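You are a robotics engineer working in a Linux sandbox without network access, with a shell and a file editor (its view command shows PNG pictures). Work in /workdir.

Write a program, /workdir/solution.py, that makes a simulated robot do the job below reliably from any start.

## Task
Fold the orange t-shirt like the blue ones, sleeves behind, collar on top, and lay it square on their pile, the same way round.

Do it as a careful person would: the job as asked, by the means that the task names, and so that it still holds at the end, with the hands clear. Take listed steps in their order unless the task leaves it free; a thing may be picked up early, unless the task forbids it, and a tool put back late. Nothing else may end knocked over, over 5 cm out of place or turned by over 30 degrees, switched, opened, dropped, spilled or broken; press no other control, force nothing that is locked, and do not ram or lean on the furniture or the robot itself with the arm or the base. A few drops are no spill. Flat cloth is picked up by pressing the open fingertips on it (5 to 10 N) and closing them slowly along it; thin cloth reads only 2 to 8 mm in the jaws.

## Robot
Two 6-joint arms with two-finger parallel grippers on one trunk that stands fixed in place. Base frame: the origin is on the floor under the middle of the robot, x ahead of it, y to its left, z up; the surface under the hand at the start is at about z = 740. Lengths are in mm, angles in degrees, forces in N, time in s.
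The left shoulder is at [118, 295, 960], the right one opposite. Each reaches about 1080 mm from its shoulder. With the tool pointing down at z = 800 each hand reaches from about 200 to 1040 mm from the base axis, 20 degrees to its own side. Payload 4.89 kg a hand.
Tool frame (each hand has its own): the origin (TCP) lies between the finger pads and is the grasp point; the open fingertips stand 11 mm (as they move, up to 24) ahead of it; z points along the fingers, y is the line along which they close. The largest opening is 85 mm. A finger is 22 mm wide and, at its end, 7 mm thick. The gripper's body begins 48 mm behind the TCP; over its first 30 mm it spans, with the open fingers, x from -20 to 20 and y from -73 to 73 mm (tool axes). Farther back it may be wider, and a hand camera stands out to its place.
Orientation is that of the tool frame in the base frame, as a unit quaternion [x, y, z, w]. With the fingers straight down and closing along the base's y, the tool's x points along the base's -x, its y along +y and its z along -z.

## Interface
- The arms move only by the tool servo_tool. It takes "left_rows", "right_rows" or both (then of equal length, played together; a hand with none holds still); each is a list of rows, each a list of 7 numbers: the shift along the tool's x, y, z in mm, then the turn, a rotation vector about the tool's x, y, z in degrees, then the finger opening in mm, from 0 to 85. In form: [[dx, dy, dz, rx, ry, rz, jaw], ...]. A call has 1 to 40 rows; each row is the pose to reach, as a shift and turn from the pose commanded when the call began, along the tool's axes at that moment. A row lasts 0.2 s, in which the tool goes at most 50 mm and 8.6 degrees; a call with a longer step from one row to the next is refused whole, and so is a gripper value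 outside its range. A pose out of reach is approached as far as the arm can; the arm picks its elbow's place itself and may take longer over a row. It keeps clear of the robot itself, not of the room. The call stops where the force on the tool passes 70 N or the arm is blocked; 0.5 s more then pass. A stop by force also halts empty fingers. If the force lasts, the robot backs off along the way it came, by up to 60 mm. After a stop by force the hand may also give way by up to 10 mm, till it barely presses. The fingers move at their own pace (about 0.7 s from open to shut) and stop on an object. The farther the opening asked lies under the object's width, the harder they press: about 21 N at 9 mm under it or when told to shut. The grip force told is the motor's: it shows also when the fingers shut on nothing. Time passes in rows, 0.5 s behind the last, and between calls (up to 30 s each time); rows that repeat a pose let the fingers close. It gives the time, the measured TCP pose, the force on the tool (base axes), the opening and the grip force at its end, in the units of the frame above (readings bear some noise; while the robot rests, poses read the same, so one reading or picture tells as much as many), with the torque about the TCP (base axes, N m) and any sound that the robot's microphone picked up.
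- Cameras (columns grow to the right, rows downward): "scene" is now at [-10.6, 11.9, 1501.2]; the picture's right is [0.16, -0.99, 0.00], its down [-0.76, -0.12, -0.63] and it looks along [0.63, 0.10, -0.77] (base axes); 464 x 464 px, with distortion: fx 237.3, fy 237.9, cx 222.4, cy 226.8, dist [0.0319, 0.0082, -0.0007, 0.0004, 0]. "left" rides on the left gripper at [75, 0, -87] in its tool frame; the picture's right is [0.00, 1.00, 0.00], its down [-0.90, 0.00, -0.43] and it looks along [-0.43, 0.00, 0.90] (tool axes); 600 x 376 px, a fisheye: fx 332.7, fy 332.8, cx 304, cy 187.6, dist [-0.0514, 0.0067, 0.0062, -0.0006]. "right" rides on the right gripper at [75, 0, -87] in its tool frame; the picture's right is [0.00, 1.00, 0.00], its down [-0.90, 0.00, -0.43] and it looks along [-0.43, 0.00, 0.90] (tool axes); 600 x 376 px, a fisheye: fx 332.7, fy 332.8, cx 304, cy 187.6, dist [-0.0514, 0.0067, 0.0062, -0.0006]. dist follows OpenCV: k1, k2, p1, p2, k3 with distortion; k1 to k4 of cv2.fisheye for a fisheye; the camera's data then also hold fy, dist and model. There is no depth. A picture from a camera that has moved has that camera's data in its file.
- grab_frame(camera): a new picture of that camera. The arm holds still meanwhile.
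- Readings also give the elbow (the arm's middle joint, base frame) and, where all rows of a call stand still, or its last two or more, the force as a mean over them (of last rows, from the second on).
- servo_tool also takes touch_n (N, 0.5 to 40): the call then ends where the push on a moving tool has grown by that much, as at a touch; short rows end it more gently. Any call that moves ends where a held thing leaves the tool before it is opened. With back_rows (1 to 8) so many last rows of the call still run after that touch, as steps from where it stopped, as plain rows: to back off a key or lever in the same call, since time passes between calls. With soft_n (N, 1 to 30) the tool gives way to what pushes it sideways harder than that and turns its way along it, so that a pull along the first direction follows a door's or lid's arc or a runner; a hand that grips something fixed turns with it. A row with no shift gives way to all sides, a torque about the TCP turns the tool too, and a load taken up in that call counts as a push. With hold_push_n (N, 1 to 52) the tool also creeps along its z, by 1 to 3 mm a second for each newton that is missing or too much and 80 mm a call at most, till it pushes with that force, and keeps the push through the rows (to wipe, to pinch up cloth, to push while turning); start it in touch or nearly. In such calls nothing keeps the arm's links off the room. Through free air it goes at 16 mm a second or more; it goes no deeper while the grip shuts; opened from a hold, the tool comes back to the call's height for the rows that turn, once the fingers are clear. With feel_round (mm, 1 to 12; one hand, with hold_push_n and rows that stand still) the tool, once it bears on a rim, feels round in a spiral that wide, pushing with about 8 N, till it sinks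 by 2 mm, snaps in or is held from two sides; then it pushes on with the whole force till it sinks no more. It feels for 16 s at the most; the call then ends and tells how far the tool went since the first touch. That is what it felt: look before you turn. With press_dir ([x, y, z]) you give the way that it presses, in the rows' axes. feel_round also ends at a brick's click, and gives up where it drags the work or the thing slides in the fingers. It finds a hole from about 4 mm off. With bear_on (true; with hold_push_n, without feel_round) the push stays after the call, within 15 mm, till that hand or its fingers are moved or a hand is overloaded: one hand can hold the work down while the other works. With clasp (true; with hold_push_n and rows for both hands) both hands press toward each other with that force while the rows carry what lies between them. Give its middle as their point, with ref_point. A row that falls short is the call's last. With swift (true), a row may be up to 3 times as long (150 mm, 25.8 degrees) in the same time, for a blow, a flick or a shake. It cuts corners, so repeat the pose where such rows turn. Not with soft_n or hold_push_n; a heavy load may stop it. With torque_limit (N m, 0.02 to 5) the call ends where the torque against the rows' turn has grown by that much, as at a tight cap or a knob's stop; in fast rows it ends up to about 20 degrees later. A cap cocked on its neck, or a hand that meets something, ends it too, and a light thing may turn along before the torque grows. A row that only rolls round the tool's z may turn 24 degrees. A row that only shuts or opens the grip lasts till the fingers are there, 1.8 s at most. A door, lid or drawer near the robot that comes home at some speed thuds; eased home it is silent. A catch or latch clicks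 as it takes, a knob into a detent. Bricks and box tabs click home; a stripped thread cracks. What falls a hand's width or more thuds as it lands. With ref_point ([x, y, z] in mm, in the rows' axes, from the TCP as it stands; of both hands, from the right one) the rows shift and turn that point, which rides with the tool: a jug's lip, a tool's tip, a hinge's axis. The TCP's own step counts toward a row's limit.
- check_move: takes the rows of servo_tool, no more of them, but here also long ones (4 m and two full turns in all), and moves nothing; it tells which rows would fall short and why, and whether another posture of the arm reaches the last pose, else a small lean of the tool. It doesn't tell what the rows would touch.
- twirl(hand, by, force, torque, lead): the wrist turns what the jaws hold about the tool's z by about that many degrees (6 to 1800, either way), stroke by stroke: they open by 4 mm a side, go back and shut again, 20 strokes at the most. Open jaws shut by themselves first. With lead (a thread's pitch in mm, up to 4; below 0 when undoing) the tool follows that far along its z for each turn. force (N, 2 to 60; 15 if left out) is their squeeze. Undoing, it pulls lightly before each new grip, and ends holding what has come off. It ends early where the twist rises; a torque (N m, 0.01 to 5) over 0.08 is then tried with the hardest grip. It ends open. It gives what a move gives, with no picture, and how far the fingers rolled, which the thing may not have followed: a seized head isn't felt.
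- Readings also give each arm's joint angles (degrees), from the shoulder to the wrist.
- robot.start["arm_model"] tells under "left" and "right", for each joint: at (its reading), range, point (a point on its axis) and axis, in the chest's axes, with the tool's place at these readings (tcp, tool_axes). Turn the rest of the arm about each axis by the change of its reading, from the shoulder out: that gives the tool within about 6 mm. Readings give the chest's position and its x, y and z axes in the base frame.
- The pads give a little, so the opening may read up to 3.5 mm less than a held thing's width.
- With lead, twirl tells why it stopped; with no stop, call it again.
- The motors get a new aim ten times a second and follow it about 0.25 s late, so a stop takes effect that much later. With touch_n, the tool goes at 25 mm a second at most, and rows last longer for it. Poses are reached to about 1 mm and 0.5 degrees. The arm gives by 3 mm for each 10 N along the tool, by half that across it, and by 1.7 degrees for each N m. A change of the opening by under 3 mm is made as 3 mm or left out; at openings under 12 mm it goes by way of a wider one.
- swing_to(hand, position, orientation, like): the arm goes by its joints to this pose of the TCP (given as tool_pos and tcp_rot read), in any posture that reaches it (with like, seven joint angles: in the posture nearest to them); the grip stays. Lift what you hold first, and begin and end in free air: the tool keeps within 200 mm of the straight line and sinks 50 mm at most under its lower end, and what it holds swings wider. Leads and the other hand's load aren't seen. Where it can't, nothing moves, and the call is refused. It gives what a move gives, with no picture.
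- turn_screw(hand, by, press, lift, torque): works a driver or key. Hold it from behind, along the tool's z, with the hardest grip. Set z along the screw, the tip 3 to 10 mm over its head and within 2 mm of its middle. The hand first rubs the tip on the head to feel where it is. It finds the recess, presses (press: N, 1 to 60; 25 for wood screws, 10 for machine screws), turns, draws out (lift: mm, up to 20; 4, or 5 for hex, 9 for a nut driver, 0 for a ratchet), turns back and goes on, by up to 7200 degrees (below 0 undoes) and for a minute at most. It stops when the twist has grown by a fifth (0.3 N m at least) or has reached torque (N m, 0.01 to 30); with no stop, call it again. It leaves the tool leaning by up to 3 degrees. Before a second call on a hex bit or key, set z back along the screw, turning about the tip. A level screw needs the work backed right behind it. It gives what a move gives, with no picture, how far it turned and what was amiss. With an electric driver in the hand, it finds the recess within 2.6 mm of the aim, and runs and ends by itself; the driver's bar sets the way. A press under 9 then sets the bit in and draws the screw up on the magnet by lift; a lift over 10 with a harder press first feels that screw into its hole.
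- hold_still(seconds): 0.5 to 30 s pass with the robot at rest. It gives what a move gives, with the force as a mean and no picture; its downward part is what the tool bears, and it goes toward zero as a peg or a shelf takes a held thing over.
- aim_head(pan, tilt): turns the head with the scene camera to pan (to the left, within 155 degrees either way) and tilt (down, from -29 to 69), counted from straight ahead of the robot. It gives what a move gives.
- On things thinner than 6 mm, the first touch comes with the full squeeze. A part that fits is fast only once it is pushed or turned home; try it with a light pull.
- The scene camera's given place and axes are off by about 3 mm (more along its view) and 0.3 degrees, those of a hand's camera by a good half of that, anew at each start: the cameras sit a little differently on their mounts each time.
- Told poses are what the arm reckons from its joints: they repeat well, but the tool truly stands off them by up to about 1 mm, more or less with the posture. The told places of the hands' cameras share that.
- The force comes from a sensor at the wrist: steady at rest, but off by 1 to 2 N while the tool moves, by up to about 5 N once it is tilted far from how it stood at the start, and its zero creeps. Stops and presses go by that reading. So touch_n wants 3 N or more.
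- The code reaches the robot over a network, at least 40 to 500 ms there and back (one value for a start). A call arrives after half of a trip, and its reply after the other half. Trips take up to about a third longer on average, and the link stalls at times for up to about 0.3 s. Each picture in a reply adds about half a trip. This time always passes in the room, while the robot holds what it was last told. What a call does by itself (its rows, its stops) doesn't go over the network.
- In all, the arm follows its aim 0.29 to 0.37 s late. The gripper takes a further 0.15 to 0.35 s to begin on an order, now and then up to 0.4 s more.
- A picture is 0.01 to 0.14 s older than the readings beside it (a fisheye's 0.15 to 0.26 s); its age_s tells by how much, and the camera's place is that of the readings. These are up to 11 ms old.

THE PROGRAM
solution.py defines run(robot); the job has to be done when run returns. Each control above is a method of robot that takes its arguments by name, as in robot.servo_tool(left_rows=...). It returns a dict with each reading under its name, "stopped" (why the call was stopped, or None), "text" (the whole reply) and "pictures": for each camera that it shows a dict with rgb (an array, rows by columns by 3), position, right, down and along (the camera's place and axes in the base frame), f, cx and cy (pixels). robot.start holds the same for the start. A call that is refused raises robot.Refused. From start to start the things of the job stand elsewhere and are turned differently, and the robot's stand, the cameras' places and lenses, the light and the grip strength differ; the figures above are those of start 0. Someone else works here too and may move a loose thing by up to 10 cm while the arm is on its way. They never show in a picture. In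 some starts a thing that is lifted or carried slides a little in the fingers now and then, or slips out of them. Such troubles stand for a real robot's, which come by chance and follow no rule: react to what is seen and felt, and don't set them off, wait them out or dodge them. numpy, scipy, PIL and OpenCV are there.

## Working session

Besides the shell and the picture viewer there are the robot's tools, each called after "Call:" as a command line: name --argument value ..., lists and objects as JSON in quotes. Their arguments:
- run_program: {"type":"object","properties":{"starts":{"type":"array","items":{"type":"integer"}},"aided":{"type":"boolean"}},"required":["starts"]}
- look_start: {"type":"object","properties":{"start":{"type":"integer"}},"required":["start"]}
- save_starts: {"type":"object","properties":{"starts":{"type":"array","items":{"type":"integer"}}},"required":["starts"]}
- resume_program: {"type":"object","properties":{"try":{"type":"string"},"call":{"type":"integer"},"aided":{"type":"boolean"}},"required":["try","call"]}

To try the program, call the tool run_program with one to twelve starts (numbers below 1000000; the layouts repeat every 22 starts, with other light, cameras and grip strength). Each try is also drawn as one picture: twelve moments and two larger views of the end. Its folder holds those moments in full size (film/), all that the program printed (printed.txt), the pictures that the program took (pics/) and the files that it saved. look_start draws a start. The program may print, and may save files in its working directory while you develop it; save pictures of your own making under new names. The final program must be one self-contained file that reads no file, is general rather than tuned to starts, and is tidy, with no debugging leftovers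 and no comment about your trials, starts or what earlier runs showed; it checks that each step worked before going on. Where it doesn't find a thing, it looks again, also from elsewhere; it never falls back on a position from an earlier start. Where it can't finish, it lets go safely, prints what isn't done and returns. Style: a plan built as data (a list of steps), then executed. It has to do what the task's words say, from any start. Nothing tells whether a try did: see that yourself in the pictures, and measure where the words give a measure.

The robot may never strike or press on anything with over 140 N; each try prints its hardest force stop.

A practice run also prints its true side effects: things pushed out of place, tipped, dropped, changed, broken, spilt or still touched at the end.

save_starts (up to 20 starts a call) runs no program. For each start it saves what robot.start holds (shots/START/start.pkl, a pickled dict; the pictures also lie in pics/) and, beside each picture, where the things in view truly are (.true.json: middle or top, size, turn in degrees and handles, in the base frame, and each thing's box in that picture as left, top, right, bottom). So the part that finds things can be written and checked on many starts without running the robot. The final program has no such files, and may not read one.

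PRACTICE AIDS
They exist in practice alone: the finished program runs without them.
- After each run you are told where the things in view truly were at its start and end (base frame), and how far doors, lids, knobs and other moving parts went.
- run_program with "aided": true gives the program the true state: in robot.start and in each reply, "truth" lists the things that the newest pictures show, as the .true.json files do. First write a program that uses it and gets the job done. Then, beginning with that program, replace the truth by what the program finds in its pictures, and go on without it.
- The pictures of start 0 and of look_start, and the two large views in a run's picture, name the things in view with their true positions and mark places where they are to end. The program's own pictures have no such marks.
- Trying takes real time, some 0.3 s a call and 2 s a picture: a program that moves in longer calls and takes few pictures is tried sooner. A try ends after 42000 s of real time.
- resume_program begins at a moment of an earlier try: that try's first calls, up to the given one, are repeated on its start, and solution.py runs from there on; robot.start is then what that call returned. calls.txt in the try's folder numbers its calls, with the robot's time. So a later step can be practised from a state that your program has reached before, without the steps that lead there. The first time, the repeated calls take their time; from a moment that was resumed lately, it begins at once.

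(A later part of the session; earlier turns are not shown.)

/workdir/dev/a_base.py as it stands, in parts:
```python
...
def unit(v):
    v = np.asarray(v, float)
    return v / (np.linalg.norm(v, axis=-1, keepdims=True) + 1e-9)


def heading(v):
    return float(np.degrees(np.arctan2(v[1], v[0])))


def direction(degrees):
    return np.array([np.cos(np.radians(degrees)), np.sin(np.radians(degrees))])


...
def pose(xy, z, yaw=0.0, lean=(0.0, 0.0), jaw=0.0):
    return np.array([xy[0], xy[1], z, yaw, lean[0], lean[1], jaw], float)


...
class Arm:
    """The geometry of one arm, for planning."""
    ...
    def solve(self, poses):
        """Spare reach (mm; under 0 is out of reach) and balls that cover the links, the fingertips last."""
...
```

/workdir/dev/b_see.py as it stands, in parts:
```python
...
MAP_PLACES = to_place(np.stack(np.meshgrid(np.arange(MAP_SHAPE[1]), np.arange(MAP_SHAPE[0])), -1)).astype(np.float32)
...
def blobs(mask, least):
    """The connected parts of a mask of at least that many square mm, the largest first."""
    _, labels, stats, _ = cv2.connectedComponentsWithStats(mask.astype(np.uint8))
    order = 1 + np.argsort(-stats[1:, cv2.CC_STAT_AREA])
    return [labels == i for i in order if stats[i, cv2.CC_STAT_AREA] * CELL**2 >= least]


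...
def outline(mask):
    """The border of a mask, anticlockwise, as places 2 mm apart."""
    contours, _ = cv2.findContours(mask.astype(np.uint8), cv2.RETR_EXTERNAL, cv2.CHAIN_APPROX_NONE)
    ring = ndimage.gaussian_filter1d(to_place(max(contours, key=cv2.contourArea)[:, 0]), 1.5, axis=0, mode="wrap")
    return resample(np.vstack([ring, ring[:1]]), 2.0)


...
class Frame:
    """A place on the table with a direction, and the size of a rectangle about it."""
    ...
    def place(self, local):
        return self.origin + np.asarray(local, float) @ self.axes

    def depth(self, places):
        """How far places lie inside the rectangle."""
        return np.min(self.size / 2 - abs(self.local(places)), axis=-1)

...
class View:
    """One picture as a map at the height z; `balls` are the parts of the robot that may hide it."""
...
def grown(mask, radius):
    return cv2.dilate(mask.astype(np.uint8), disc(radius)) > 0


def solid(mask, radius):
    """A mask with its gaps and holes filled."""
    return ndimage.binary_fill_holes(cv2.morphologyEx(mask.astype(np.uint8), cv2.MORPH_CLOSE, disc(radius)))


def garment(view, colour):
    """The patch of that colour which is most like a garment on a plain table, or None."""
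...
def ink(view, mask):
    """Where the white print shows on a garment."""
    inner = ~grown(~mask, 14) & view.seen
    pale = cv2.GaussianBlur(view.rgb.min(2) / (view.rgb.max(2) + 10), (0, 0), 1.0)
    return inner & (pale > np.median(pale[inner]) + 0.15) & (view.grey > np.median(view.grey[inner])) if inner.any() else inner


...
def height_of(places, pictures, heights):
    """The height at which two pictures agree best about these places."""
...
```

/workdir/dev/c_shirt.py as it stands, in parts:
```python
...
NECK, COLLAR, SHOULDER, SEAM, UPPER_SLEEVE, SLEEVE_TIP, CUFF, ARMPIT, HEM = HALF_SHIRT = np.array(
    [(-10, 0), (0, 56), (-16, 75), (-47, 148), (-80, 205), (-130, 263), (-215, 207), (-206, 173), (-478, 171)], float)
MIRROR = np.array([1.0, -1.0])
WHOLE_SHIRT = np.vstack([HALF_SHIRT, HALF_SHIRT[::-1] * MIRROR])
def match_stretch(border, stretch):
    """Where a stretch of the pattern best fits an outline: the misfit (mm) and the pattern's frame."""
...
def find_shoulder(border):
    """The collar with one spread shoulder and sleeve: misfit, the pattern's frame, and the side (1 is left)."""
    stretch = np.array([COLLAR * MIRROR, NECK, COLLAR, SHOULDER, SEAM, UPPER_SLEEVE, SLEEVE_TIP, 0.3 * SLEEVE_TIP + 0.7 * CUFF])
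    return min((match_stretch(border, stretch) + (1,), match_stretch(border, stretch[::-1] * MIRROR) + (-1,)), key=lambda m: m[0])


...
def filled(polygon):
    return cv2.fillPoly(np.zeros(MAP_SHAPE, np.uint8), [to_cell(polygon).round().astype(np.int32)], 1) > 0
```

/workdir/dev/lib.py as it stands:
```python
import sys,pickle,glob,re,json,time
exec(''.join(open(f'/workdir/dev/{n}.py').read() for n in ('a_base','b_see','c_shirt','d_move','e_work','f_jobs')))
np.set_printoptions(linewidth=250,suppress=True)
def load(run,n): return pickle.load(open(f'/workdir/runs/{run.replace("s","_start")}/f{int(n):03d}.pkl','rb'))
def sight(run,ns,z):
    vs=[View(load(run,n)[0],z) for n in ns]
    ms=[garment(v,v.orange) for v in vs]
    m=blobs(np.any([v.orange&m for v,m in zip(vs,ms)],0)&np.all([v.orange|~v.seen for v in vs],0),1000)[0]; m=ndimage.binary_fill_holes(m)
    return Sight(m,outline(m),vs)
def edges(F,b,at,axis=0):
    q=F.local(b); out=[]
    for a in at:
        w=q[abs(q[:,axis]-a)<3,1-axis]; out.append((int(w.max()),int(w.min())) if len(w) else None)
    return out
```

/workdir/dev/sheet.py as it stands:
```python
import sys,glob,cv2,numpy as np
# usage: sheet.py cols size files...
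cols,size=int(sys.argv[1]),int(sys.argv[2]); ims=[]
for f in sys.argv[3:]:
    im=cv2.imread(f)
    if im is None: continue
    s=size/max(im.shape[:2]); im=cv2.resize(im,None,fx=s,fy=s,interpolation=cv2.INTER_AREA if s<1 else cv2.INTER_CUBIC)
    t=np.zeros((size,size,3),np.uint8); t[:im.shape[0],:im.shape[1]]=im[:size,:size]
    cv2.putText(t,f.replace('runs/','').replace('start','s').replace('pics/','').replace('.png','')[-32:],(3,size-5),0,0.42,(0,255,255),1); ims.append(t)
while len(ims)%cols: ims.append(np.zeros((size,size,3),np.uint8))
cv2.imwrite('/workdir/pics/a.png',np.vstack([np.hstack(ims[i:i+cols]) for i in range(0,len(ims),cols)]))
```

View /workdir/pics/a.png

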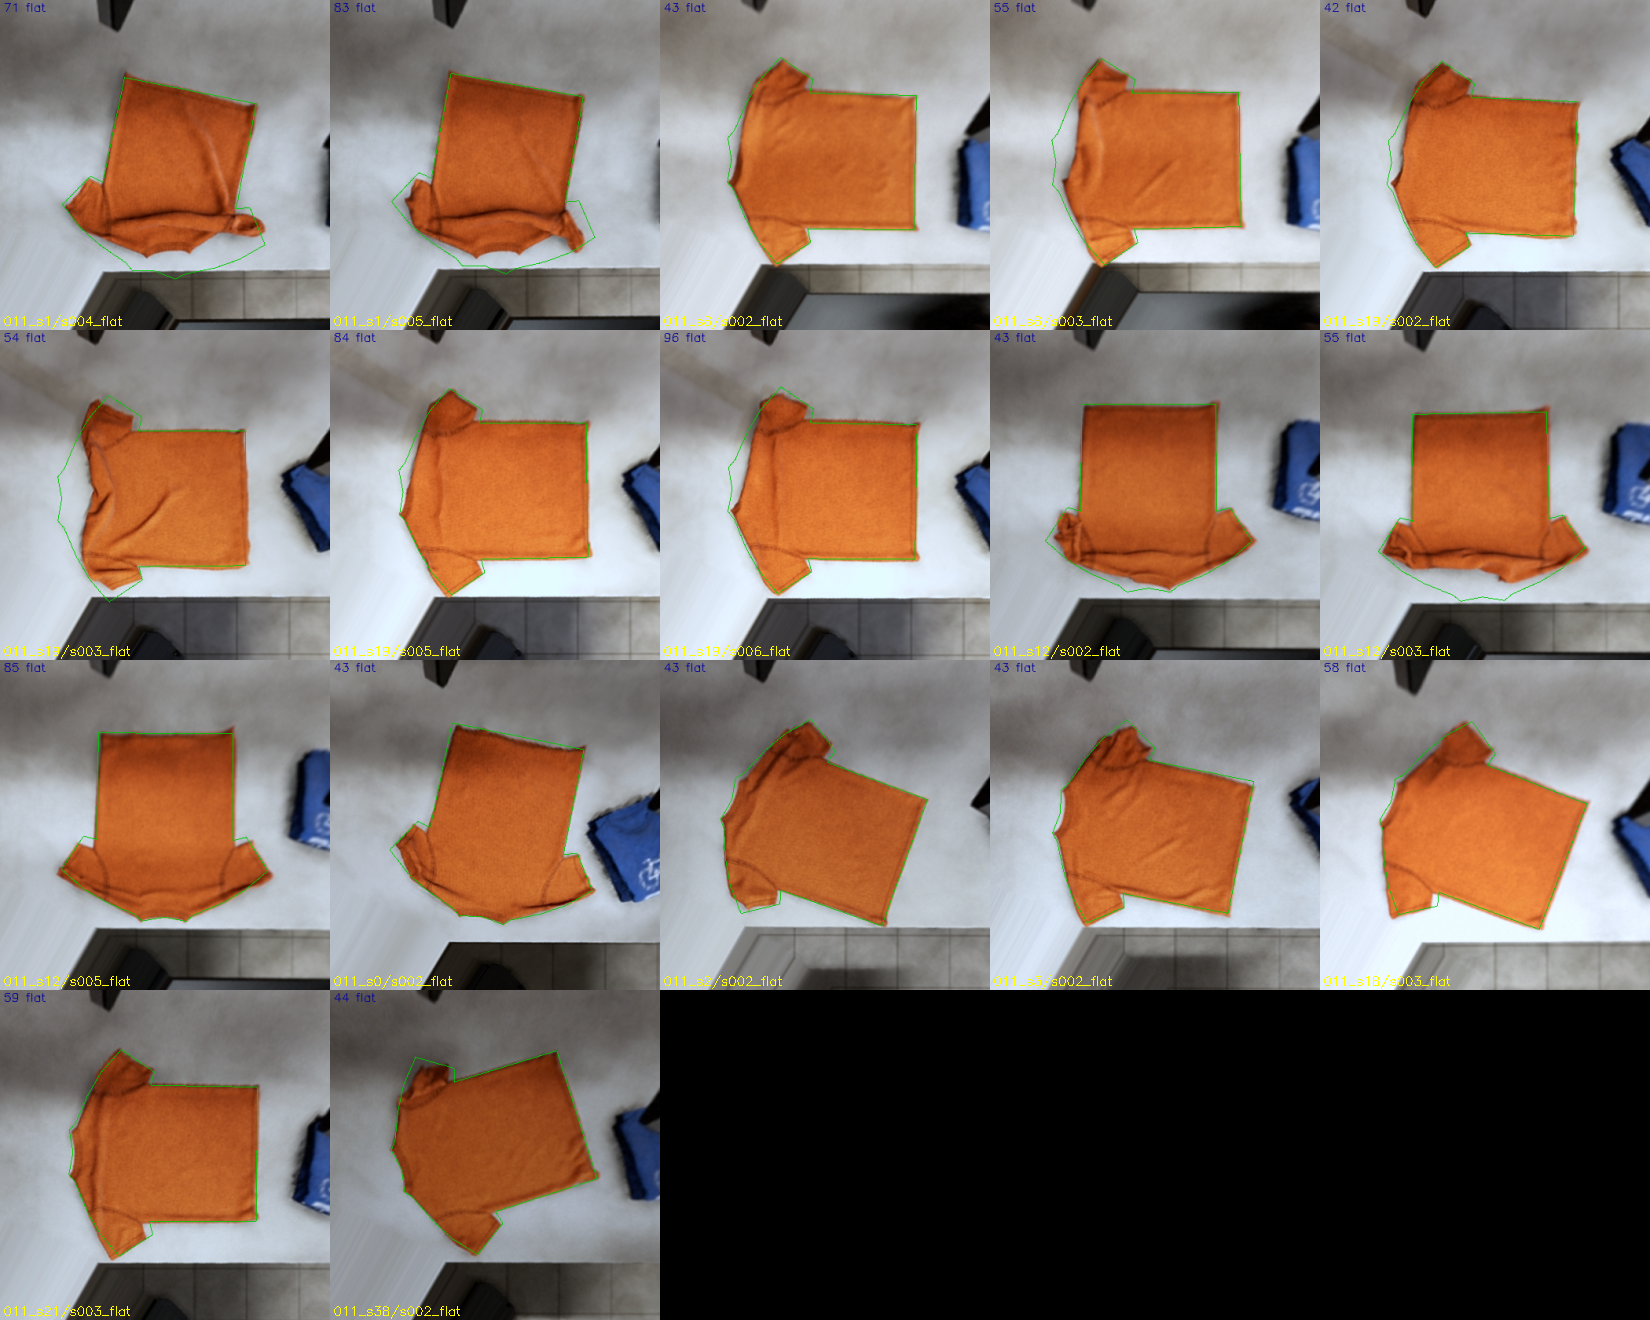

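```bash
cd /workdir && ls runs/010_start{11,12,15,16,7}/s0*.png | tr '\n' ' ' | sed 's/runs\/010_start//g'; python3 dev/sheet.py 7 235 runs/010_start{11,12,15,16,7}/s002*.png runs/011_start{1,8,19,12,5,29,0,2,3,18,21,38}/s*_open.png
```

```text
11/s001_tail.png 11/s002_fit.png 11/s003_fit.png 11/s004_fit.png 11/s005_fit.png 11/s006_fit.png 11/s007_fit.png 11/s008_half.png 11/s009_end.png 12/s001_tail.png 12/s002_fit.png 12/s003_fit.png 12/s004_fit.png 12/s005_fit.png 12/s006_fit.png 12/s007_fit.png 12/s008_half.png 12/s009_end.png 15/s001_tail.png 15/s002_fit.png 15/s003_fit.png 15/s004_fit.png 15/s005_fit.png 15/s006_fit.png 15/s007_fit.png 15/s008_half.png 15/s009_end.png 16/s001_tail.png 16/s002_fit.png 16/s003_fit.png 16/s004_fit.png 16/s005_fit.png 16/s006_fit.png 16/s007_fit.png 16/s008_half.png 16/s009_end.png 7/s001_tail.png 7/s002_fit.png 7/s003_fit.png 7/s004_fit.png 7/s005_fit.png 7/s006_fit.png 7/s007_fit.png 7/s008_half.png 7/s009_end.png 
```

```bash
cd /workdir && python3 dev/sheet.py 7 240 runs/010_start{11,12,15,16,7}/s003*.png runs/011_start{1,8,19,12,5,29,0,2,3,18,21,38}/s*_open.png
```

```text
(no output)
```

View /workdir/pics/a.png

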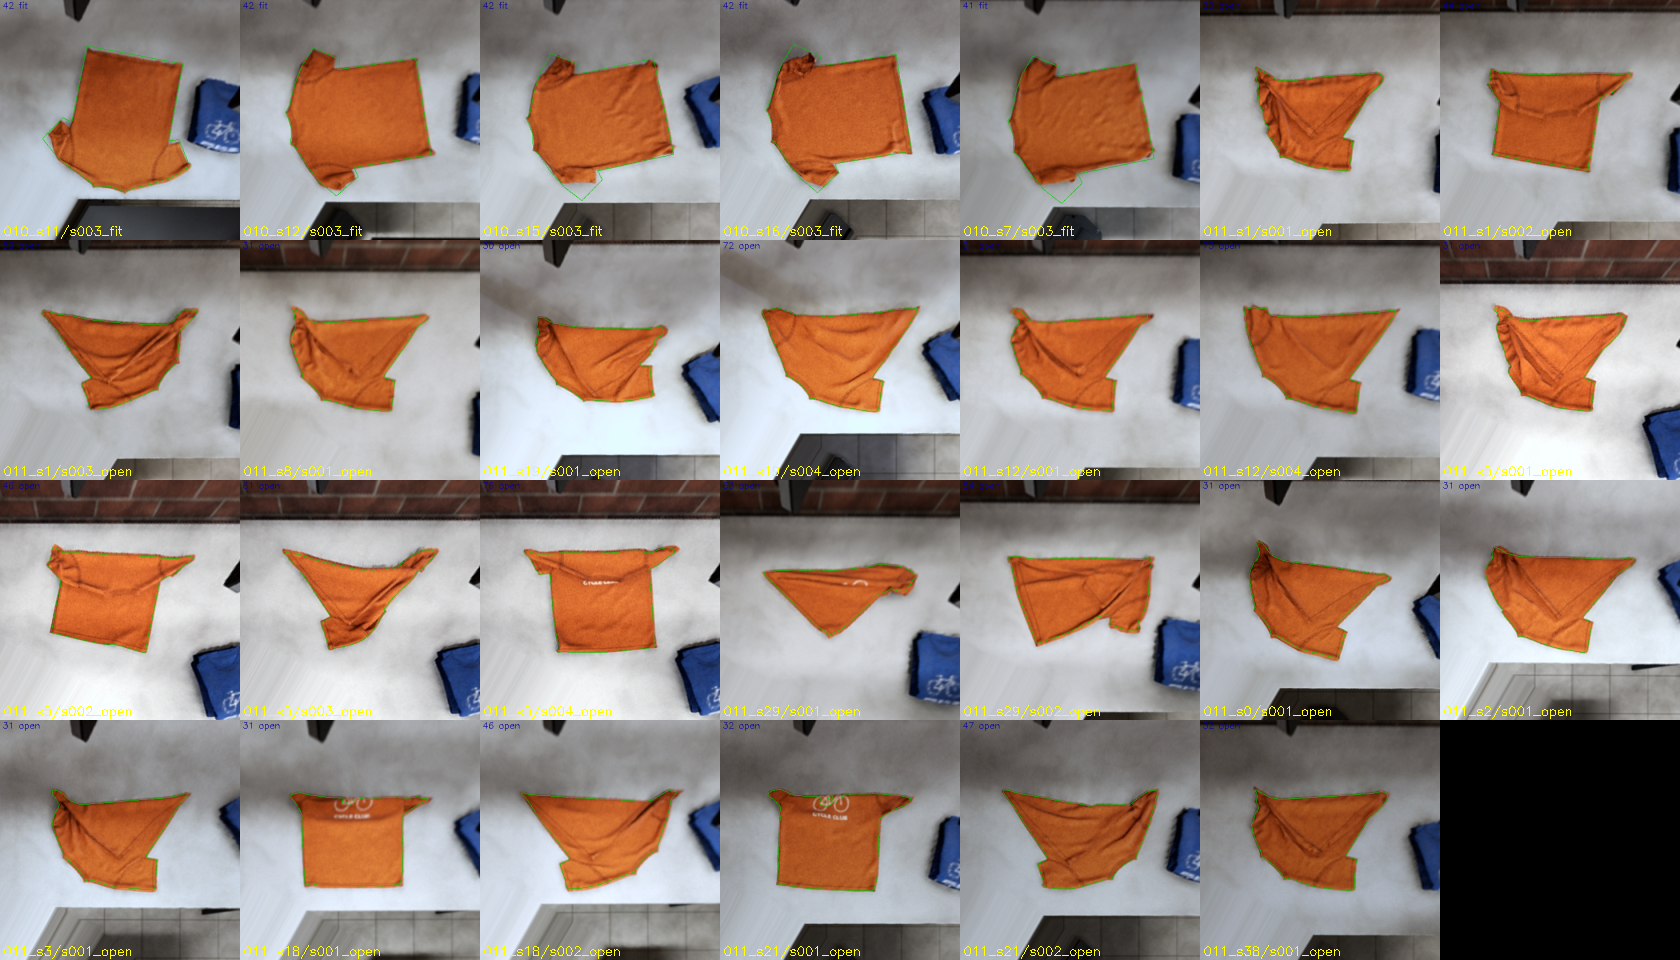

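```bash
cd /workdir
cat dev/fake.py dev/dry.sh dev/dryall.sh dev/mk.py dev/replay.sh; python3 - <<'E'
exec(open('/workdir/dev/lib.py').read())
T=pickle.load(open('/workdir/dev/tables.pkl','rb'))
for n in range(40):
    s=pickle.load(open(f'/workdir/shots/{n}/start.pkl','rb'))
    t=json.load(open(glob.glob(f'/workdir/shots/{n}/pics/*scene*.true.json')[0]))
    t=t if isinstance(t,list) else t.get('things',t)
    P=[x for x in t if 'orange' not in x['name']][0]; O=[x for x in t if 'orange' in x['name']][0]
    F=Frame(P['centre'][:2],direction(P['yaw']+90)); 
    if F.ahead[0]<0: F=Frame(F.origin,-F.ahead)
    print(n,n%22,F.origin.round(),round(heading(F.ahead)),'L far',round(np.linalg.norm(F.place((110,65))-(60,420))),'near',round(np.linalg.norm(F.place((-100,65))-(60,420))),'heap',np.round(O.get('centre',O.get('top'))[:2]))
E
```

```text
"""Kinematic stand-in for the robot with a scripted flat cloth: catches crashes and infeasible plans before a real try."""
import pickle, json, numpy as np, cv2
from scipy.spatial.transform import Rotation as R
import solution as S
def rays(p):
    h, w = p['rgb'].shape[:2]; g = np.stack(np.meshgrid(np.arange(w), np.arange(h)), -1).astype('f8').reshape(-1, 1, 2)
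    K = np.array([[p['f'], 0, p['cx']], [0, p['fy'], p['cy']], [0, 0, 1.]])
    u = cv2.fisheye.undistortPoints(g, K, np.array(p['dist'])) if p.get('model') == 'fisheye' else cv2.undistortPoints(g, K, np.array(p['dist']))
    return np.dstack([u.reshape(h, w, 2), np.ones((h, w))])
def fill(polys):
    m = np.zeros(S.MAP_SHAPE, 'u1')
    for p in polys: cv2.fillPoly(m, [S.to_cell(p).round().astype('i4')], 1)
    return m > 0
def rigid(a, b, pts, flip=False):
    a, b, z = (np.array(x) @ [1, 1j] for x in (a, b, pts))
    if flip: a, z = a.conj(), z.conj()
    t = (b[1] - b[0]) / (a[1] - a[0]); z = (z - a.mean()) * t / abs(t) + b.mean(); return np.c_[z.real, z.imag]
def fold(mask, on, d):
    P = S.MAP_PLACES; s = (P - on) @ d
    return (mask | (S.value_at(mask, P - 2 * s[..., None] * d) > .5)) & (s > 0)
class Fake:
    class Refused(Exception): pass
    def __init__(s, n):
        s.start = pickle.load(open(f'/workdir/shots/{n}/start.pkl', 'rb'))
        tr = s.start['truth'] = json.load(open(f'/workdir/shots/{n}/pics/000_scene.true.json'))['things']
        s.r = dict(s.start); s.rays = {k: rays(p) for k, p in s.start['pictures'].items()}; s.pan = 0
        s.table = S.Frame(*pickle.load(open('/workdir/dev/tables.pkl', 'rb'))[n % 22], (750, 1450))
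        s.pile = S.Frame(tr[1]['centre'][:2], S.direction(tr[1]['yaw'] + 90), (232, 206))
        c = np.array(tr[0]['centre'][:2]); k = np.array(tr[0]['own_corners'][3][:2]); a = S.heading(k - c)
        s.mask = fill([[c + 130 * S.direction(a)] + [c + 95 * S.direction(a + t) for t in range(20, 341, 20)]])
        s.held = {}; s.stage = 0; s.way = {}; s.poly = None; s.z = 744
    def tip(s, h): return (s.r[h + '_tool_pos'] + R.from_quat(s.r[h + '_tcp_rot']).apply([0, 0, 24]))[:2]
    def released(s):
        a, b = [s.held[h] for h in s.held], [s.tip(h) for h in s.held]; way = s.way[next(iter(s.held))]
        if len(a) == 1:
            if s.stage > 1: s.mask = fold(s.mask, (a[0] + b[0]) / 2, S.unit(b[0] - a[0]))
            return
        s.stage += 1
        if s.stage == 1:
            k = [S.CUFF * S.MIRROR + (10, 0), S.HEM + (20, -20)]
            s.poly = min((rigid(k, b, S.WHOLE_SHIRT, f) for f in (0, 1)), key=lambda p: p[0] @ way)
            n = S.left_of(S.unit(b[0] - b[1])); s.mask = fold(fill([s.poly]), b[0], -n * np.sign(n @ way))
        elif s.stage == 2:
            s.poly = min((rigid(a, b, s.poly, f) for f in (0, 1)), key=lambda p: S.resample(p, 5).mean(0) @ way); s.mask = fill([s.poly])
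        elif s.pile.depth(np.mean(b, 0)) > -80:
            s.mask = fill([min((rigid(a, b, S.outline(s.mask), f) for f in (0, 1)), key=lambda p: p.mean(0) @ way)]); s.z = 792
        elif np.linalg.norm(np.mean(b, 0) - np.mean(a, 0)) > 50:
            s.mask = fold(s.mask, np.mean(a + b, 0), S.unit(np.mean(b, 0) - np.mean(a, 0)))
    def servo_tool(s, swift=False, **kw):
        if s.stage > 1 and len(s.held) == 2 and len(kw) == 2:
            P = {}
            for h in s.held:
                a = np.array(kw[h + '_rows']); q = R.from_quat(s.r[h + '_tcp_rot'])
                P[h] = s.r[h + '_tool_pos'] + q.apply(a[:, :3]) + (q * R.from_rotvec(a[:, 3:6], degrees=True)).apply([0, 0, 24])
            k = np.cumprod(abs(P['left'][:, 2] - 754) < 0.6).sum()
            if k > 1 and len(P['left']) > 8:
                s.mask = fill([rigid([s.held[h] for h in P], [P[h][k - 1, :2] for h in P], S.outline(s.mask))]); s.held = {h: P[h][k - 1, :2] for h in P}
        s.r = r = dict(s.r); opened = []
        for h in ('left', 'right'):
            if h + '_rows' in kw:
                a = np.array([[0] * 7] + kw[h + '_rows']); k = 3 if swift else 1
                t = R.from_rotvec(a[:, 3:6], degrees=True)
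                assert len(a) <= 41 and np.linalg.norm(np.diff(a[:, :3], axis=0), axis=1).max() <= 50 * k and np.degrees((t[:-1].inv() * t[1:]).magnitude().max()) <= 8.6 * k
                q = R.from_quat(r[h + '_tcp_rot']); w = q.apply(a[-1, :3] - a[max(0, len(a) - 5), :3])[:2]
                if np.linalg.norm(w) > 10: s.way[h] = S.unit(w)
                r[h + '_tool_pos'] = list(r[h + '_tool_pos'] + q.apply(a[-1, :3])); r[h + '_tcp_rot'] = list((q * t[-1]).as_quat()); r[h + '_width'] = max(a[-1, 6], 3)
                r[h + '_wrist_force'] = [0, 0, 6] if (r[h + '_tool_pos'] + (q * t[-1]).apply([0, 0, 24]))[2] < 765 and a[-1, 6] > 0 else [0, -2 if h == 'left' else 2, 0]
                if a[-1, 6] == 0 and h not in s.held: s.held[h] = s.tip(h)
                if a[-1, 6] > 0 and h in s.held: opened.append(h)
        if opened:
            s.held = dict(sorted(s.held.items())); s.released(); s.held = {h: s.tip(h) for h in s.held if h not in opened}
        if len(s.held) == 1 and s.stage == 0:
            h = next(iter(s.held)); s.mask = fill([S.Frame(s.tip(h), s.way[h]).place([(0, 0), (-250, 80), (-430, 30), (-350, -70)])])
        r['t'] += 0.2 * len(a) + 0.5
        return r
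    def grab_frame(s, camera):
        p = dict(s.start['pictures'][camera])
        if camera != 'scene':
            q = R.from_quat(s.r[camera + '_tcp_rot'])
            p.update(position=s.r[camera + '_tool_pos'] + q.apply([75, 0, -87]), right=q.apply([0, 1, 0]), down=q.apply([-.9026, 0, -.4305]), along=q.apply([-.4305, 0, .9026]))
        else:
            q = R.from_euler('yz', [50, s.pan], degrees=True); p.update(right=q.apply([0, -1, 0]), down=q.apply([0, 0, -1]), along=q.apply([1, 0, 0]))
        d = s.rays[camera] @ np.array([p['right'], p['down'], p['along']]); im = np.full(d.shape, 70, 'u1'); pos = np.array(p['position'])
        at = lambda z: pos[:2] + d[..., :2] * ((z - pos[2]) / np.minimum(d[..., 2:], -1e-3))
        im[s.table.depth(at(740)) > 0] = 190
        for z in (745, 760, 775): im[s.pile.depth(at(z)) > 0] = (35, 65, 140)
        im[s.pile.between((-90, -50), (-30, 50)).depth(at(781)) > 0] = 200
        im[(s.pile.between((-80, -40), (-40, 40)).depth(at(781)) > 0)] = (35, 65, 140)
        im[S.value_at(s.mask, at(s.z)) > .5] = (200, 80, 20)
        if s.z > 780: im[s.pile.between((-90, -50), (-70, 50)).depth(at(800)) > 0] = 200
        p['rgb'] = cv2.GaussianBlur(im, (0, 0), 0.8)
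        return dict(s.r, pictures={camera: p})
    def aim_head(s, pan, tilt): s.pan = pan; return s.r
    def hold_still(s, **kw): return s.r
class Replay(Fake):
    """Gives the pictures of a real try, camera by camera in their order."""
    def __init__(s, run):
        import re
        super().__init__(int(run.split('s')[1]) if int(run.split('s')[1]) < 40 else int(run.split('s')[1]) % 22); s.dir = '/workdir/runs/' + run.replace('s', '_start')
        s.pics = [(int(n), c) for n, c in re.findall(r'#(\d+) pic (\w+)', open(s.dir + '/log.txt').read())]
    def released(s): pass
    def grab_frame(s, camera):
        k = next((i for i, p in enumerate(s.pics[:3]) if p[1] == camera), None)
        if k is None: raise SystemExit('out of pictures')
        n = s.pics.pop(k)[0]; p, t = pickle.load(open(f'{s.dir}/f{n:03d}.pkl', 'rb'))
        return dict(s.r, pictures={camera: p})
mkdir -p /tmp/w && cd /tmp/w && rm -f /tmp/w/* && PYTHONPATH=$PYTHONPATH:/workdir:/workdir/dev python3 -B -c "
import solution, fake
solution.run(fake.Fake(${1:-0}))" && grep -v truth log.txt
one() { mkdir -p /tmp/w$1 && cd /tmp/w$1 && rm -f * && { PYTHONPATH=$PYTHONPATH:/workdir:/workdir/dev OMP_NUM_THREADS=1 OPENBLAS_NUM_THREADS=1 python3 -B -c "
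import solution, fake
solution.run(fake.Fake($1))" 2>&1 >/dev/null | tail -3; cat log.txt; } | awk -v s=$1 '/cost/{o=o" "int($2)} /Error|SETBACK|File/{if($0!=p&&k++<2)o=o" "substr($0,1,90);p=$0} / bed /{if($(NF-1)!=b){b=$(NF-1);bed=$0};n++} /t=/{l=$1" "$2" "$3} END{print "== "s":"bed" n="n" |"o" | "l}'; rm -f /tmp/w$1/*.pkl; }
export -f one; printf '%s\n' "$@" | xargs -P2 -I{} bash -c 'one {}'
import sys,pickle
# mk.py eN 'dict of start -> params'
V={round(pickle.load(open(f'/workdir/shots/{s}/start.pkl','rb'))['pictures']['scene']['f'],1):v for s,v in eval(sys.argv[2]).items()}
src=''.join(open(f'/workdir/dev/{n}.py').read() for n in ('a_base','b_see','c_shirt','d_move','e_work','f_jobs','dbg'))+f'VARIANTS={V}\n'+open(f'/workdir/dev/{sys.argv[1]}.py').read()
open('/workdir/solution.py','w').write(src)
mkdir -p /tmp/w && cd /tmp/w && rm -f /tmp/w/* && PYTHONPATH=$PYTHONPATH:/workdir:/workdir/dev python3 -B -c "
import solution, fake
solution.run(fake.Replay('$1'))"; grep -v truth log.txt
0 0 [ 569. -215.] 25 L far 786 near 732 heap [573. 126.]
1 1 [ 487. -505.] -4 L far 1023 near 915 heap [ 494. -121.]
2 2 [ 790. -470.] 25 L far 1122 near 1066 heap [803. -32.]
3 3 [ 768. -370.] 30 L far 1027 near 980 heap [765. -45.]
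4 4 [ 687. -360.] 18 L far 987 near 907 heap [731.  29.]
5 5 [ 366. -359.] 15 L far 793 near 767 heap [439.  38.]
6 6 [ 461. -358.] -27 L far 934 near 756 heap [410. -92.]
7 7 [ 483. -269.] -6 L far 834 near 697 heap [529.  73.]
8 8 [ 428. -498.] -2 L far 982 near 892 heap [ 434. -236.]
9 9 [ 700. -283.] 2 L far 980 near 837 heap [728. -26.]
10 10 [ 532. -528.] -61 L far 1168 near 958 heap [ 741. -318.]
11 11 [ 471. -278.] -11 L far 844 near 696 heap [466. 145.]
12 12 [ 597. -414.] -8 L far 1022 near 878 heap [476. -96.]
13 13 [ 398. -241.] -25 L far 798 near 624 heap [448. 173.]
14 14 [ 805. -302.] 5 L far 1068 near 923 heap [803. -79.]
15 15 [ 654. -383.] 22 L far 971 near 914 heap [556. -95.]
16 16 [ 615. -305.] 13 L far 908 near 815 heap [614.  14.]
17 17 [ 463. -179.] -30 L far 799 near 604 heap [436. 105.]
18 18 [ 826. -300.] 27 L far 1035 near 959 heap [811. 129.]
19 19 [ 630. -305.] 28 L far 886 near 845 heap [634. -26.]
20 20 [ 455. -336.] 25 L far 801 near 790 heap [439. -54.]
21 21 [ 617. -291.] -14 L far 957 near 784 heap [606. -41.]
22 0 [ 569. -215.] 25 L far 786 near 732 heap [573. 126.]
23 1 [ 486. -505.] -5 L far 1024 near 914 heap [ 494. -122.]
24 2 [ 790. -470.] 25 L far 1122 near 1066 heap [803. -32.]
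25 3 [ 768. -370.] 30 L far 1027 near 980 heap [765. -45.]
26 4 [ 687. -360.] 18 L far 987 near 907 heap [731.  28.]
27 5 [ 366. -359.] 15 L far 793 near 767 heap [439.  38.]
28 6 [ 461. -358.] -27 L far 934 near 756 heap [410. -92.]
29 7 [ 483. -269.] -6 L far 834 near 697 heap [529.  73.]
30 8 [ 428. -498.] -2 L far 982 near 892 heap [ 434. -236.]
31 9 [ 700. -283.] 2 L far 980 near 837 heap [728. -26.]
32 10 [ 533. -528.] -61 L far 1169 near 959 heap [ 741. -317.]
33 11 [ 471. -278.] -11 L far 844 near 696 heap [466. 145.]
34 12 [ 597. -414.] -8 L far 1022 near 878 heap [476. -96.]
35 13 [ 398. -241.] -25 L far 798 near 624 heap [448. 173.]
36 14 [ 805. -302.] 5 L far 1068 near 923 heap [803. -79.]
37 15 [ 654. -383.] 22 L far 971 near 914 heap [556. -95.]
38 16 [ 615. -304.] 13 L far 908 near 814 heap [614.  14.]
39 17 [ 463. -179.] -30 L far 799 near 604 heap [436. 105.]
```

```bash
cd /workdir && grep -n -B3 -A3 "blocked (fore" runs/011_start0/log.txt | cut -c1-260; tail -n 12 runs/011_start0/calls.txt | cut -c1-300; grep -B6 -A3 "fell short" runs/011_start3/log.txt | grep -v truth | cut -c1-360; ls runs/011_start0/film; grep -h "unmoved" runs/011_*/log.txt | awk '$2+$3>60' | tr '\n' ';'
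```

```text
99-   unmoved 0 240
100-#58 1676s t=122.2 n=4 l[870,252,766] F[-0.5,0.6,5.4] w30.8 r[571,386,768] F[-0.3,0.4,7.7] w30.1 
101-#59 1729s t=125.0 n=2 l[870,252,766] F[0.0,-1.4,6.8] w2.9 r[571,386,769] F[0.0,-1.1,7.0] w3.6 
102:#60 1817s t=129.2 n=16 l[841,126,774] F[-0.8,0.5,0.6] w2.9 r[522,129,776] F[0.1,-0.7,0.5] w3.6 stopped in row 16 (right hand): the arm was blocked (forearm on something outside); the commanded pose is now 
103:   SETBACK a move stopped short: stopped in row 16 (right hand): the arm was blocked (forearm on something outside); the commanded pose is now the measured one
104-#61 1853s t=130.7 n=1 l[842,127,775] F[-0.6,0.5,3.3] w40.9 
105-#62 1891s t=132.3 n=4 l[836,102,892] F[-0.4,0.6,-0.3] w40.9 
106-#63 1938s t=134.4 n=6 l[359,340,1161] F[0.2,0.2,-0.8] w85.1 
54 117.5 s grab_frame
55 119.9 s servo_tool
56 120.1 s grab_frame
57 120.4 s grab_frame
58 122.2 s servo_tool
59 125.0 s servo_tool
60 129.2 s servo_tool
61 130.7 s servo_tool
62 132.3 s servo_tool
63 134.4 s servo_tool
64 135.9 s servo_tool
65 138.4 s servo_tool
#90 pic right
#91 pic scene
   follow [-7. -2.] -0.6
#92 2414s t=175.0 n=11 l[659,-365,802] F[11.7,0.9,26.8] w7.7 r[742,-501,800] F[6.1,10.4,28.3] w7.7 
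   SETBACK a move stopped short: a hand fell short of its pose
#93 2473s t=177.6 n=1 l[660,-367,806] F[0.8,0.6,4.1] w40.3 
#94 2506s t=179.2 n=4 l[621,-363,891] F[-0.5,0.5,1.0] w39.7 
#95 2557s t=181.8 n=8 l[361,339,1166] F[0.4,0.4,-0.4] w85.1 
00_0s.png
01_9s.png
02_23s.png
03_31s.png
04_43s.png
05_53s.png
06_75s.png
07_89s.png
08_105s.png
09_112s.png
10_129s.png
11_138s.png
   unmoved 0 240;   unmoved 0 208;   unmoved 0 164;   unmoved 4 324;
```

```bash
cd /workdir && python3 - <<'E'
exec(open('/workdir/dev/lib.py').read())
s=pickle.load(open('/workdir/shots/0/start.pkl','rb'))
A=Arm(s,'right'); p=pose((529,146),762,8,(20,50),0)
sp,c,r=A.solve(p); pile=Frame((569,-215),direction(25),(244,215))
for i in range(6,22): print(i,c[0,i].round(),r[i],'bottom',round(c[0,i,2]-r[i]),'pile',round(-pile.depth(c[0,i])))
for n in (3,12,0,2,18,21,38,1,8,19,5,29):
    L=open(f'/workdir/runs/011_start{n}/log.txt').read().split('table')[0]
    ns=re.findall(r'#(\d+) pic right',L)[-2:]
    a,b=(load(f'011s{n}',k)[0] for k in ns); v=View(a,770.); m=garment(v,v.blue); v2=View(b,780.)
    inkm=grown(ink(v,m),10)
    print(n,ns,a.get('age_s'),b.get('age_s'),re.findall(r't=([\d.]+) n=(\d+)',L)[-2:],height_of(MAP_PLACES[~grown(~m,16)&v2.seen],(a,b),740+np.arange(0,80.)),height_of(MAP_PLACES[inkm&v2.seen],(a,b),740+np.arange(0,80.)))
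E
```

```text
6 [ 354. -259. 1221.] 52.0 bottom 1169 pile 91
7 [ 368. -250. 1168.] 52.0 bottom 1116 pile 75
8 [ 381. -241. 1114.] 52.0 bottom 1062 pile 59
9 [ 395. -233. 1061.] 52.0 bottom 1009 pile 43
10 [ 409. -224. 1007.] 52.0 bottom 955 pile 27
11 [ 423. -215.  953.] 52.0 bottom 901 pile 11
12 [ 436. -207.  900.] 52.0 bottom 848 pile -5
13 [ 450. -198.  846.] 52.0 bottom 794 pile -22
14 [ 456. -209.  846.] 48.0 bottom 798 pile -22
15 [ 434. -168.  846.] 48.0 bottom 798 pile -8
16 [ 411. -127.  846.] 48.0 bottom 798 pile 38
17 [389. -86. 846.] 48.0 bottom 798 pile 85
18 [377. -93. 832.] 48.0 bottom 784 pile 84
19 [401. -80. 861.] 48.0 bottom 813 pile 86
20 [425. -67. 890.] 48.0 bottom 842 pile 88
21 [449. -53. 919.] 48.0 bottom 871 pile 90
3 ['5', '7'] 0.232 0.238 [('6.7', '6'), ('8.2', '1')] 751.0 753.0
12 ['5', '7'] 0.161 0.156 [('7.2', '4'), ('8.5', '1')] 767.0 770.0
0 ['5', '7'] 0.17 0.169 [('7.2', '4'), ('9.4', '1')] 768.0 769.0
2 ['5', '7'] 0.226 0.236 [('8.7', '6'), ('11.1', '1')] 775.0 776.0
18 ['5', '7'] 0.226 0.229 [('6.7', '6'), ('9.0', '1')] 775.0 776.0
21 ['5', '7'] 0.169 0.164 [('6.7', '4'), ('8.7', '1')] 775.0 775.0
38 ['5', '7'] 0.17 0.186 [('7.8', '4'), ('10.5', '1')] 773.0 776.0
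1 ['5', '7'] 0.164 0.182 [('6.0', '4'), ('7.3', '1')] 752.0 754.0
8 ['5', '7'] 0.22 0.234 [('7.6', '4'), ('9.4', '1')] 770.0 772.0
19 ['5', '7'] 0.236 0.237 [('7.7', '5'), ('10.0', '1')] 775.0 776.0
5 ['5', '7'] 0.167 0.151 [('6.7', '3'), ('8.8', '1')] 778.0 776.0
29 ['5', '7'] 0.224 0.214 [('6.7', '3'), ('8.3', '1')] 773.0 773.0
```

```bash
cd /workdir && python3 dev/sheet.py 2 600 runs/011_start0/film/10_129s.png shots/10/pics/000_scene.png; python3 -c "
import pickle,numpy as np
s=pickle.load(open('/workdir/shots/0/start.pkl','rb')); print(s['arm_model']['right'])
T=pickle.load(open('/workdir/dev/tables.pkl','rb')); print(T[10],T[14])"
```

```text
{'at': [18.55, 9.42, 0.0, 87.36, 97.04, 89.84, 18.42], 'range': [[-170.0, 170.0], [-95.0, 112.0], [0.0, 0.0], [2.0, 164.0], [-66.0, 273.0], [-170.0, 170.0], [-175.0, 175.0]], 'point': [[60.0, -420.0, 0.0], [16.1, -289.2, 0.0], [16.1, -289.2, 0.0], [123.8, -391.2, 419.3], [492.8, -267.4, 372.9], [452.4, -147.0, 372.9], [547.5, -114.8, 273.4]], 'axis': [[0.0, 0.0, 1.0], [-0.3181, 0.948, 0.0], [0.0, 0.0, 0.0], [-0.3181, 0.948, 0.0], [0.3181, -0.948, 0.0], [-0.948, -0.3181, -0.0044], [0.0033, 0.004, -1.0]], 'slides': [False, False, False, False, False, False, False], 'tcp': [548.0, -114.2, 131.3], 'tool_axes': [[-1.0, -0.0022, -0.0033], [-0.0022, 1.0, 0.004], [0.0033, 0.004, -1.0]]}
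(array([ 865.13708467, -423.77164498]), array([ 0.70710678, -0.70710678])) (array([1015.09827078,  -88.74387229]), array([0.99996192, 0.00872654]))
```

View /workdir/pics/a.png

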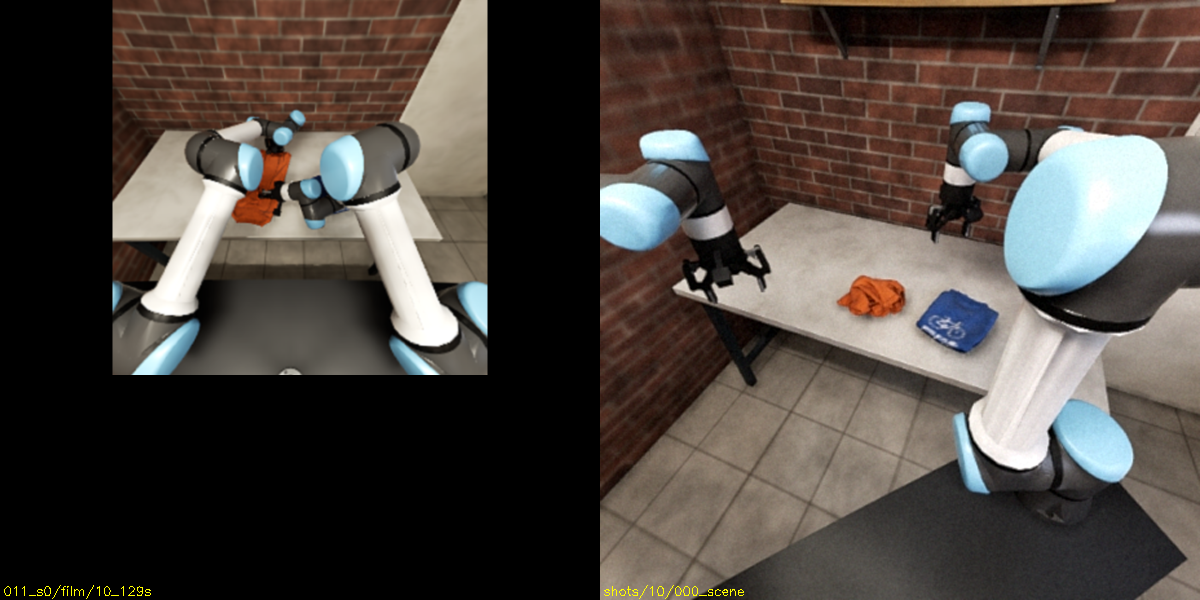

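```bash
cd /workdir && python3 - <<'E'
exec(open('/workdir/dev/lib.py').read())
V=dict(inset=(22,6))
for n in (1,8,19,12,0,2,3,18,21,38):
    L=open(f'/workdir/runs/011_start{n}/log.txt').read().split('\n')
    for i,l in enumerate(L):
        if l.startswith('   flat'):
            M=[x for x in L[:i] if re.match(r'#\d+ \d+s',x)]
            out=[]
            for x in M[-5:-3]:
                a=[np.array(eval(y)) for y in re.findall(r'\[[^\]]*\]',x)]; u=unit(a[0]-a[2]); out.append(round((a[3]-a[1])@u/2,1))
            print(n,out,re.findall(r' w([\d.]+)',M[-5]),l[:26])
def fs(border,pts):
    st=np.array(pts); return min((match_stretch(border,st)+(1,),match_stretch(border,st[::-1]*MIRROR)+(-1,)),key=lambda m:m[0])
B={}
for f in sorted(glob.glob('/workdir/runs/011_*/s*_open.png')): pass
for n in (1,8,19,12,5,29,0,2,3,18,21,38):
    L=open(f'/workdir/runs/011_start{n}/log.txt').read()
    for k,seg in enumerate(L.split('   gap')[1:]):
        ns=re.findall(r'#(\d+) pic',seg)[:2]; vs=[View(load(f'011s{n}',q)[0],744) for q in ns]
        m=blobs(solid(np.any([v.orange&garment(v,v.orange) for v in vs],0)&np.all([v.orange|~v.seen for v in vs],0),4),5000)[0]; b=outline(m); B[n,k]=(m,b)
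        a=find_shoulder(b); c=fs(b,[NECK,COLLAR,SHOULDER,SEAM,UPPER_SLEEVE,SLEEVE_TIP,CUFF,.5*(CUFF+ARMPIT)])
        st=lambda F:round(np.sum(m&~grown(filled(F.place(WHOLE_SHIRT)),40))/m.sum(),2)
        mk=lambda F:cKDTree(b).query(F.place([SEAM,COLLAR,COLLAR*MIRROR,SEAM*MIRROR]))[0].round()
        print(n,k,round(a[0],1),st(a[1]),mk(a[1]),'|',round(c[0],1),st(c[1]),mk(c[1]))
pickle.dump({k:(np.packbits(m),b) for k,(m,b) in B.items()},open('/tmp/open11.pkl','wb'))
E
```

```text
1 [np.float64(-0.1), np.float64(-0.2)] ['2.2', '4.4']    flat [75. 50. 54. 28.] 
1 [np.float64(-0.3), np.float64(0.0)] ['2.2', '2.2']    flat [60. 38. 39. 20.] 
8 [np.float64(1.9), np.float64(1.5)] ['2.4', '2.4']    flat [16. 34.  9. 12.] 
8 [np.float64(0.0), np.float64(0.5)] ['2.9', '3.6']    flat [36. 68. 17. 42.] 
19 [np.float64(1.0), np.float64(0.7)] ['2.4', '2.4']    flat [17. 41.  7. 17.] 
19 [np.float64(0.6), np.float64(0.1)] ['2.4', '2.7']    flat [71. 84. 33. 42.] 
19 [np.float64(1.6), np.float64(1.7)] ['3.2', '2.7']    flat [ 6. 35.  0. 18.] 
19 [np.float64(1.8), np.float64(2.1)] ['3.2', '3.2']    flat [13. 49.  6. 26.] 
12 [np.float64(1.5), np.float64(1.7)] ['3.2', '2.5']    flat [14. 40. 11. 22.] 
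12 [np.float64(0.2), np.float64(0.2)] ['4.4', '3.2']    flat [51. 86. 28. 60.] 
12 [np.float64(1.0), np.float64(0.2)] ['2.5', '3.6']    flat [6. 6. 5. 2.] [2. 
0 [np.float64(1.1), np.float64(1.5)] ['2.9', '2.3']    flat [8. 8. 9. 2.] [ 2.
2 [np.float64(-0.4), np.float64(0.1)] ['2.5', '2.9']    flat [ 7. 15.  1.  9.] 
3 [np.float64(1.3), np.float64(0.7)] ['1.9', '2.6']    flat [14. 12.  9.  1.] 
18 [np.float64(1.5), np.float64(0.9)] ['2.3', '2.3']    flat [ 9. 15.  1. 13.] 
21 [np.float64(3.6), np.float64(2.0)] ['2.3', '2.7']    flat [ 7. 10.  2.  7.] 
38 [np.float64(2.9), np.float64(2.4)] ['3.2', '3.2']    flat [5. 6. 4. 3.] [1. 
1 0 8.2 0.0 [ 4.  6. 28. 30.] | 3.7 0.0 [ 2.  1. 36. 41.]
1 1 10.9 0.02 [62.  4. 19.  9.] | 8.1 0.0 [ 7.  8.  4. 56.]
1 2 3.1 0.0 [17.  3.  0.  1.] | 2.9 0.0 [19.  6.  1.  1.]
8 0 3.4 0.0 [ 1.  1. 13. 17.] | 2.1 0.0 [ 1.  2. 16. 22.]
19 0 2.3 0.0 [ 2.  1.  8. 10.] | 1.4 0.0 [ 1.  2. 10. 12.]
19 1 2.6 0.0 [1. 0. 2. 3.] | 2.4 0.0 [1. 1. 4. 0.]
12 0 2.7 0.0 [2. 1. 6. 9.] | 2.4 0.0 [ 2.  2. 10. 14.]
12 1 2.0 0.0 [1. 0. 2. 7.] | 2.3 0.0 [1. 1. 1. 6.]
5 0 7.1 0.0 [ 4.  4. 26. 25.] | 2.8 0.0 [ 2.  1. 34. 34.]
5 1 11.5 0.02 [64.  4. 24.  7.] | 7.9 0.01 [56.  2. 11.  6.]
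5 2 9.7 0.06 [30. 14. 22. 10.] | 9.4 0.06 [49. 29. 19.  9.]
5 3 9.4 0.01 [ 8. 18.  5. 59.] | 7.3 0.01 [ 5.  9.  1. 52.]
29 0 10.2 0.01 [  6.  18.  12. 114.] | 9.1 0.0 [  5.   9.  22. 123.]
29 1 8.7 0.0 [  5.  17.  20. 112.] | 6.2 0.0 [  3.  10.  25. 118.]
0 0 2.9 0.0 [ 3.  2.  9. 11.] | 2.7 0.0 [ 2.  1. 12. 14.]
2 0 4.7 0.0 [ 1.  4. 20.  3.] | 1.6 0.0 [ 1.  1. 24.  6.]
3 0 3.4 0.0 [ 2.  3. 10. 14.] | 2.1 0.0 [ 2.  1. 14. 20.]
18 0 9.9 0.0 [ 8. 18.  6. 58.] | 7.8 0.0 [ 7.  8.  8. 50.]
18 1 2.0 0.0 [1. 0. 1. 0.] | 3.4 0.0 [2. 0. 2. 1.]
21 0 9.3 0.01 [ 6. 17. 10. 57.] | 7.5 0.0 [ 6.  8. 10. 50.]
21 1 3.8 0.0 [5. 3. 3. 2.] | 4.9 0.0 [6. 4. 3. 2.]
38 0 1.9 0.0 [1. 1. 5. 7.] | 1.9 0.0 [ 1.  1.  7. 10.]
```

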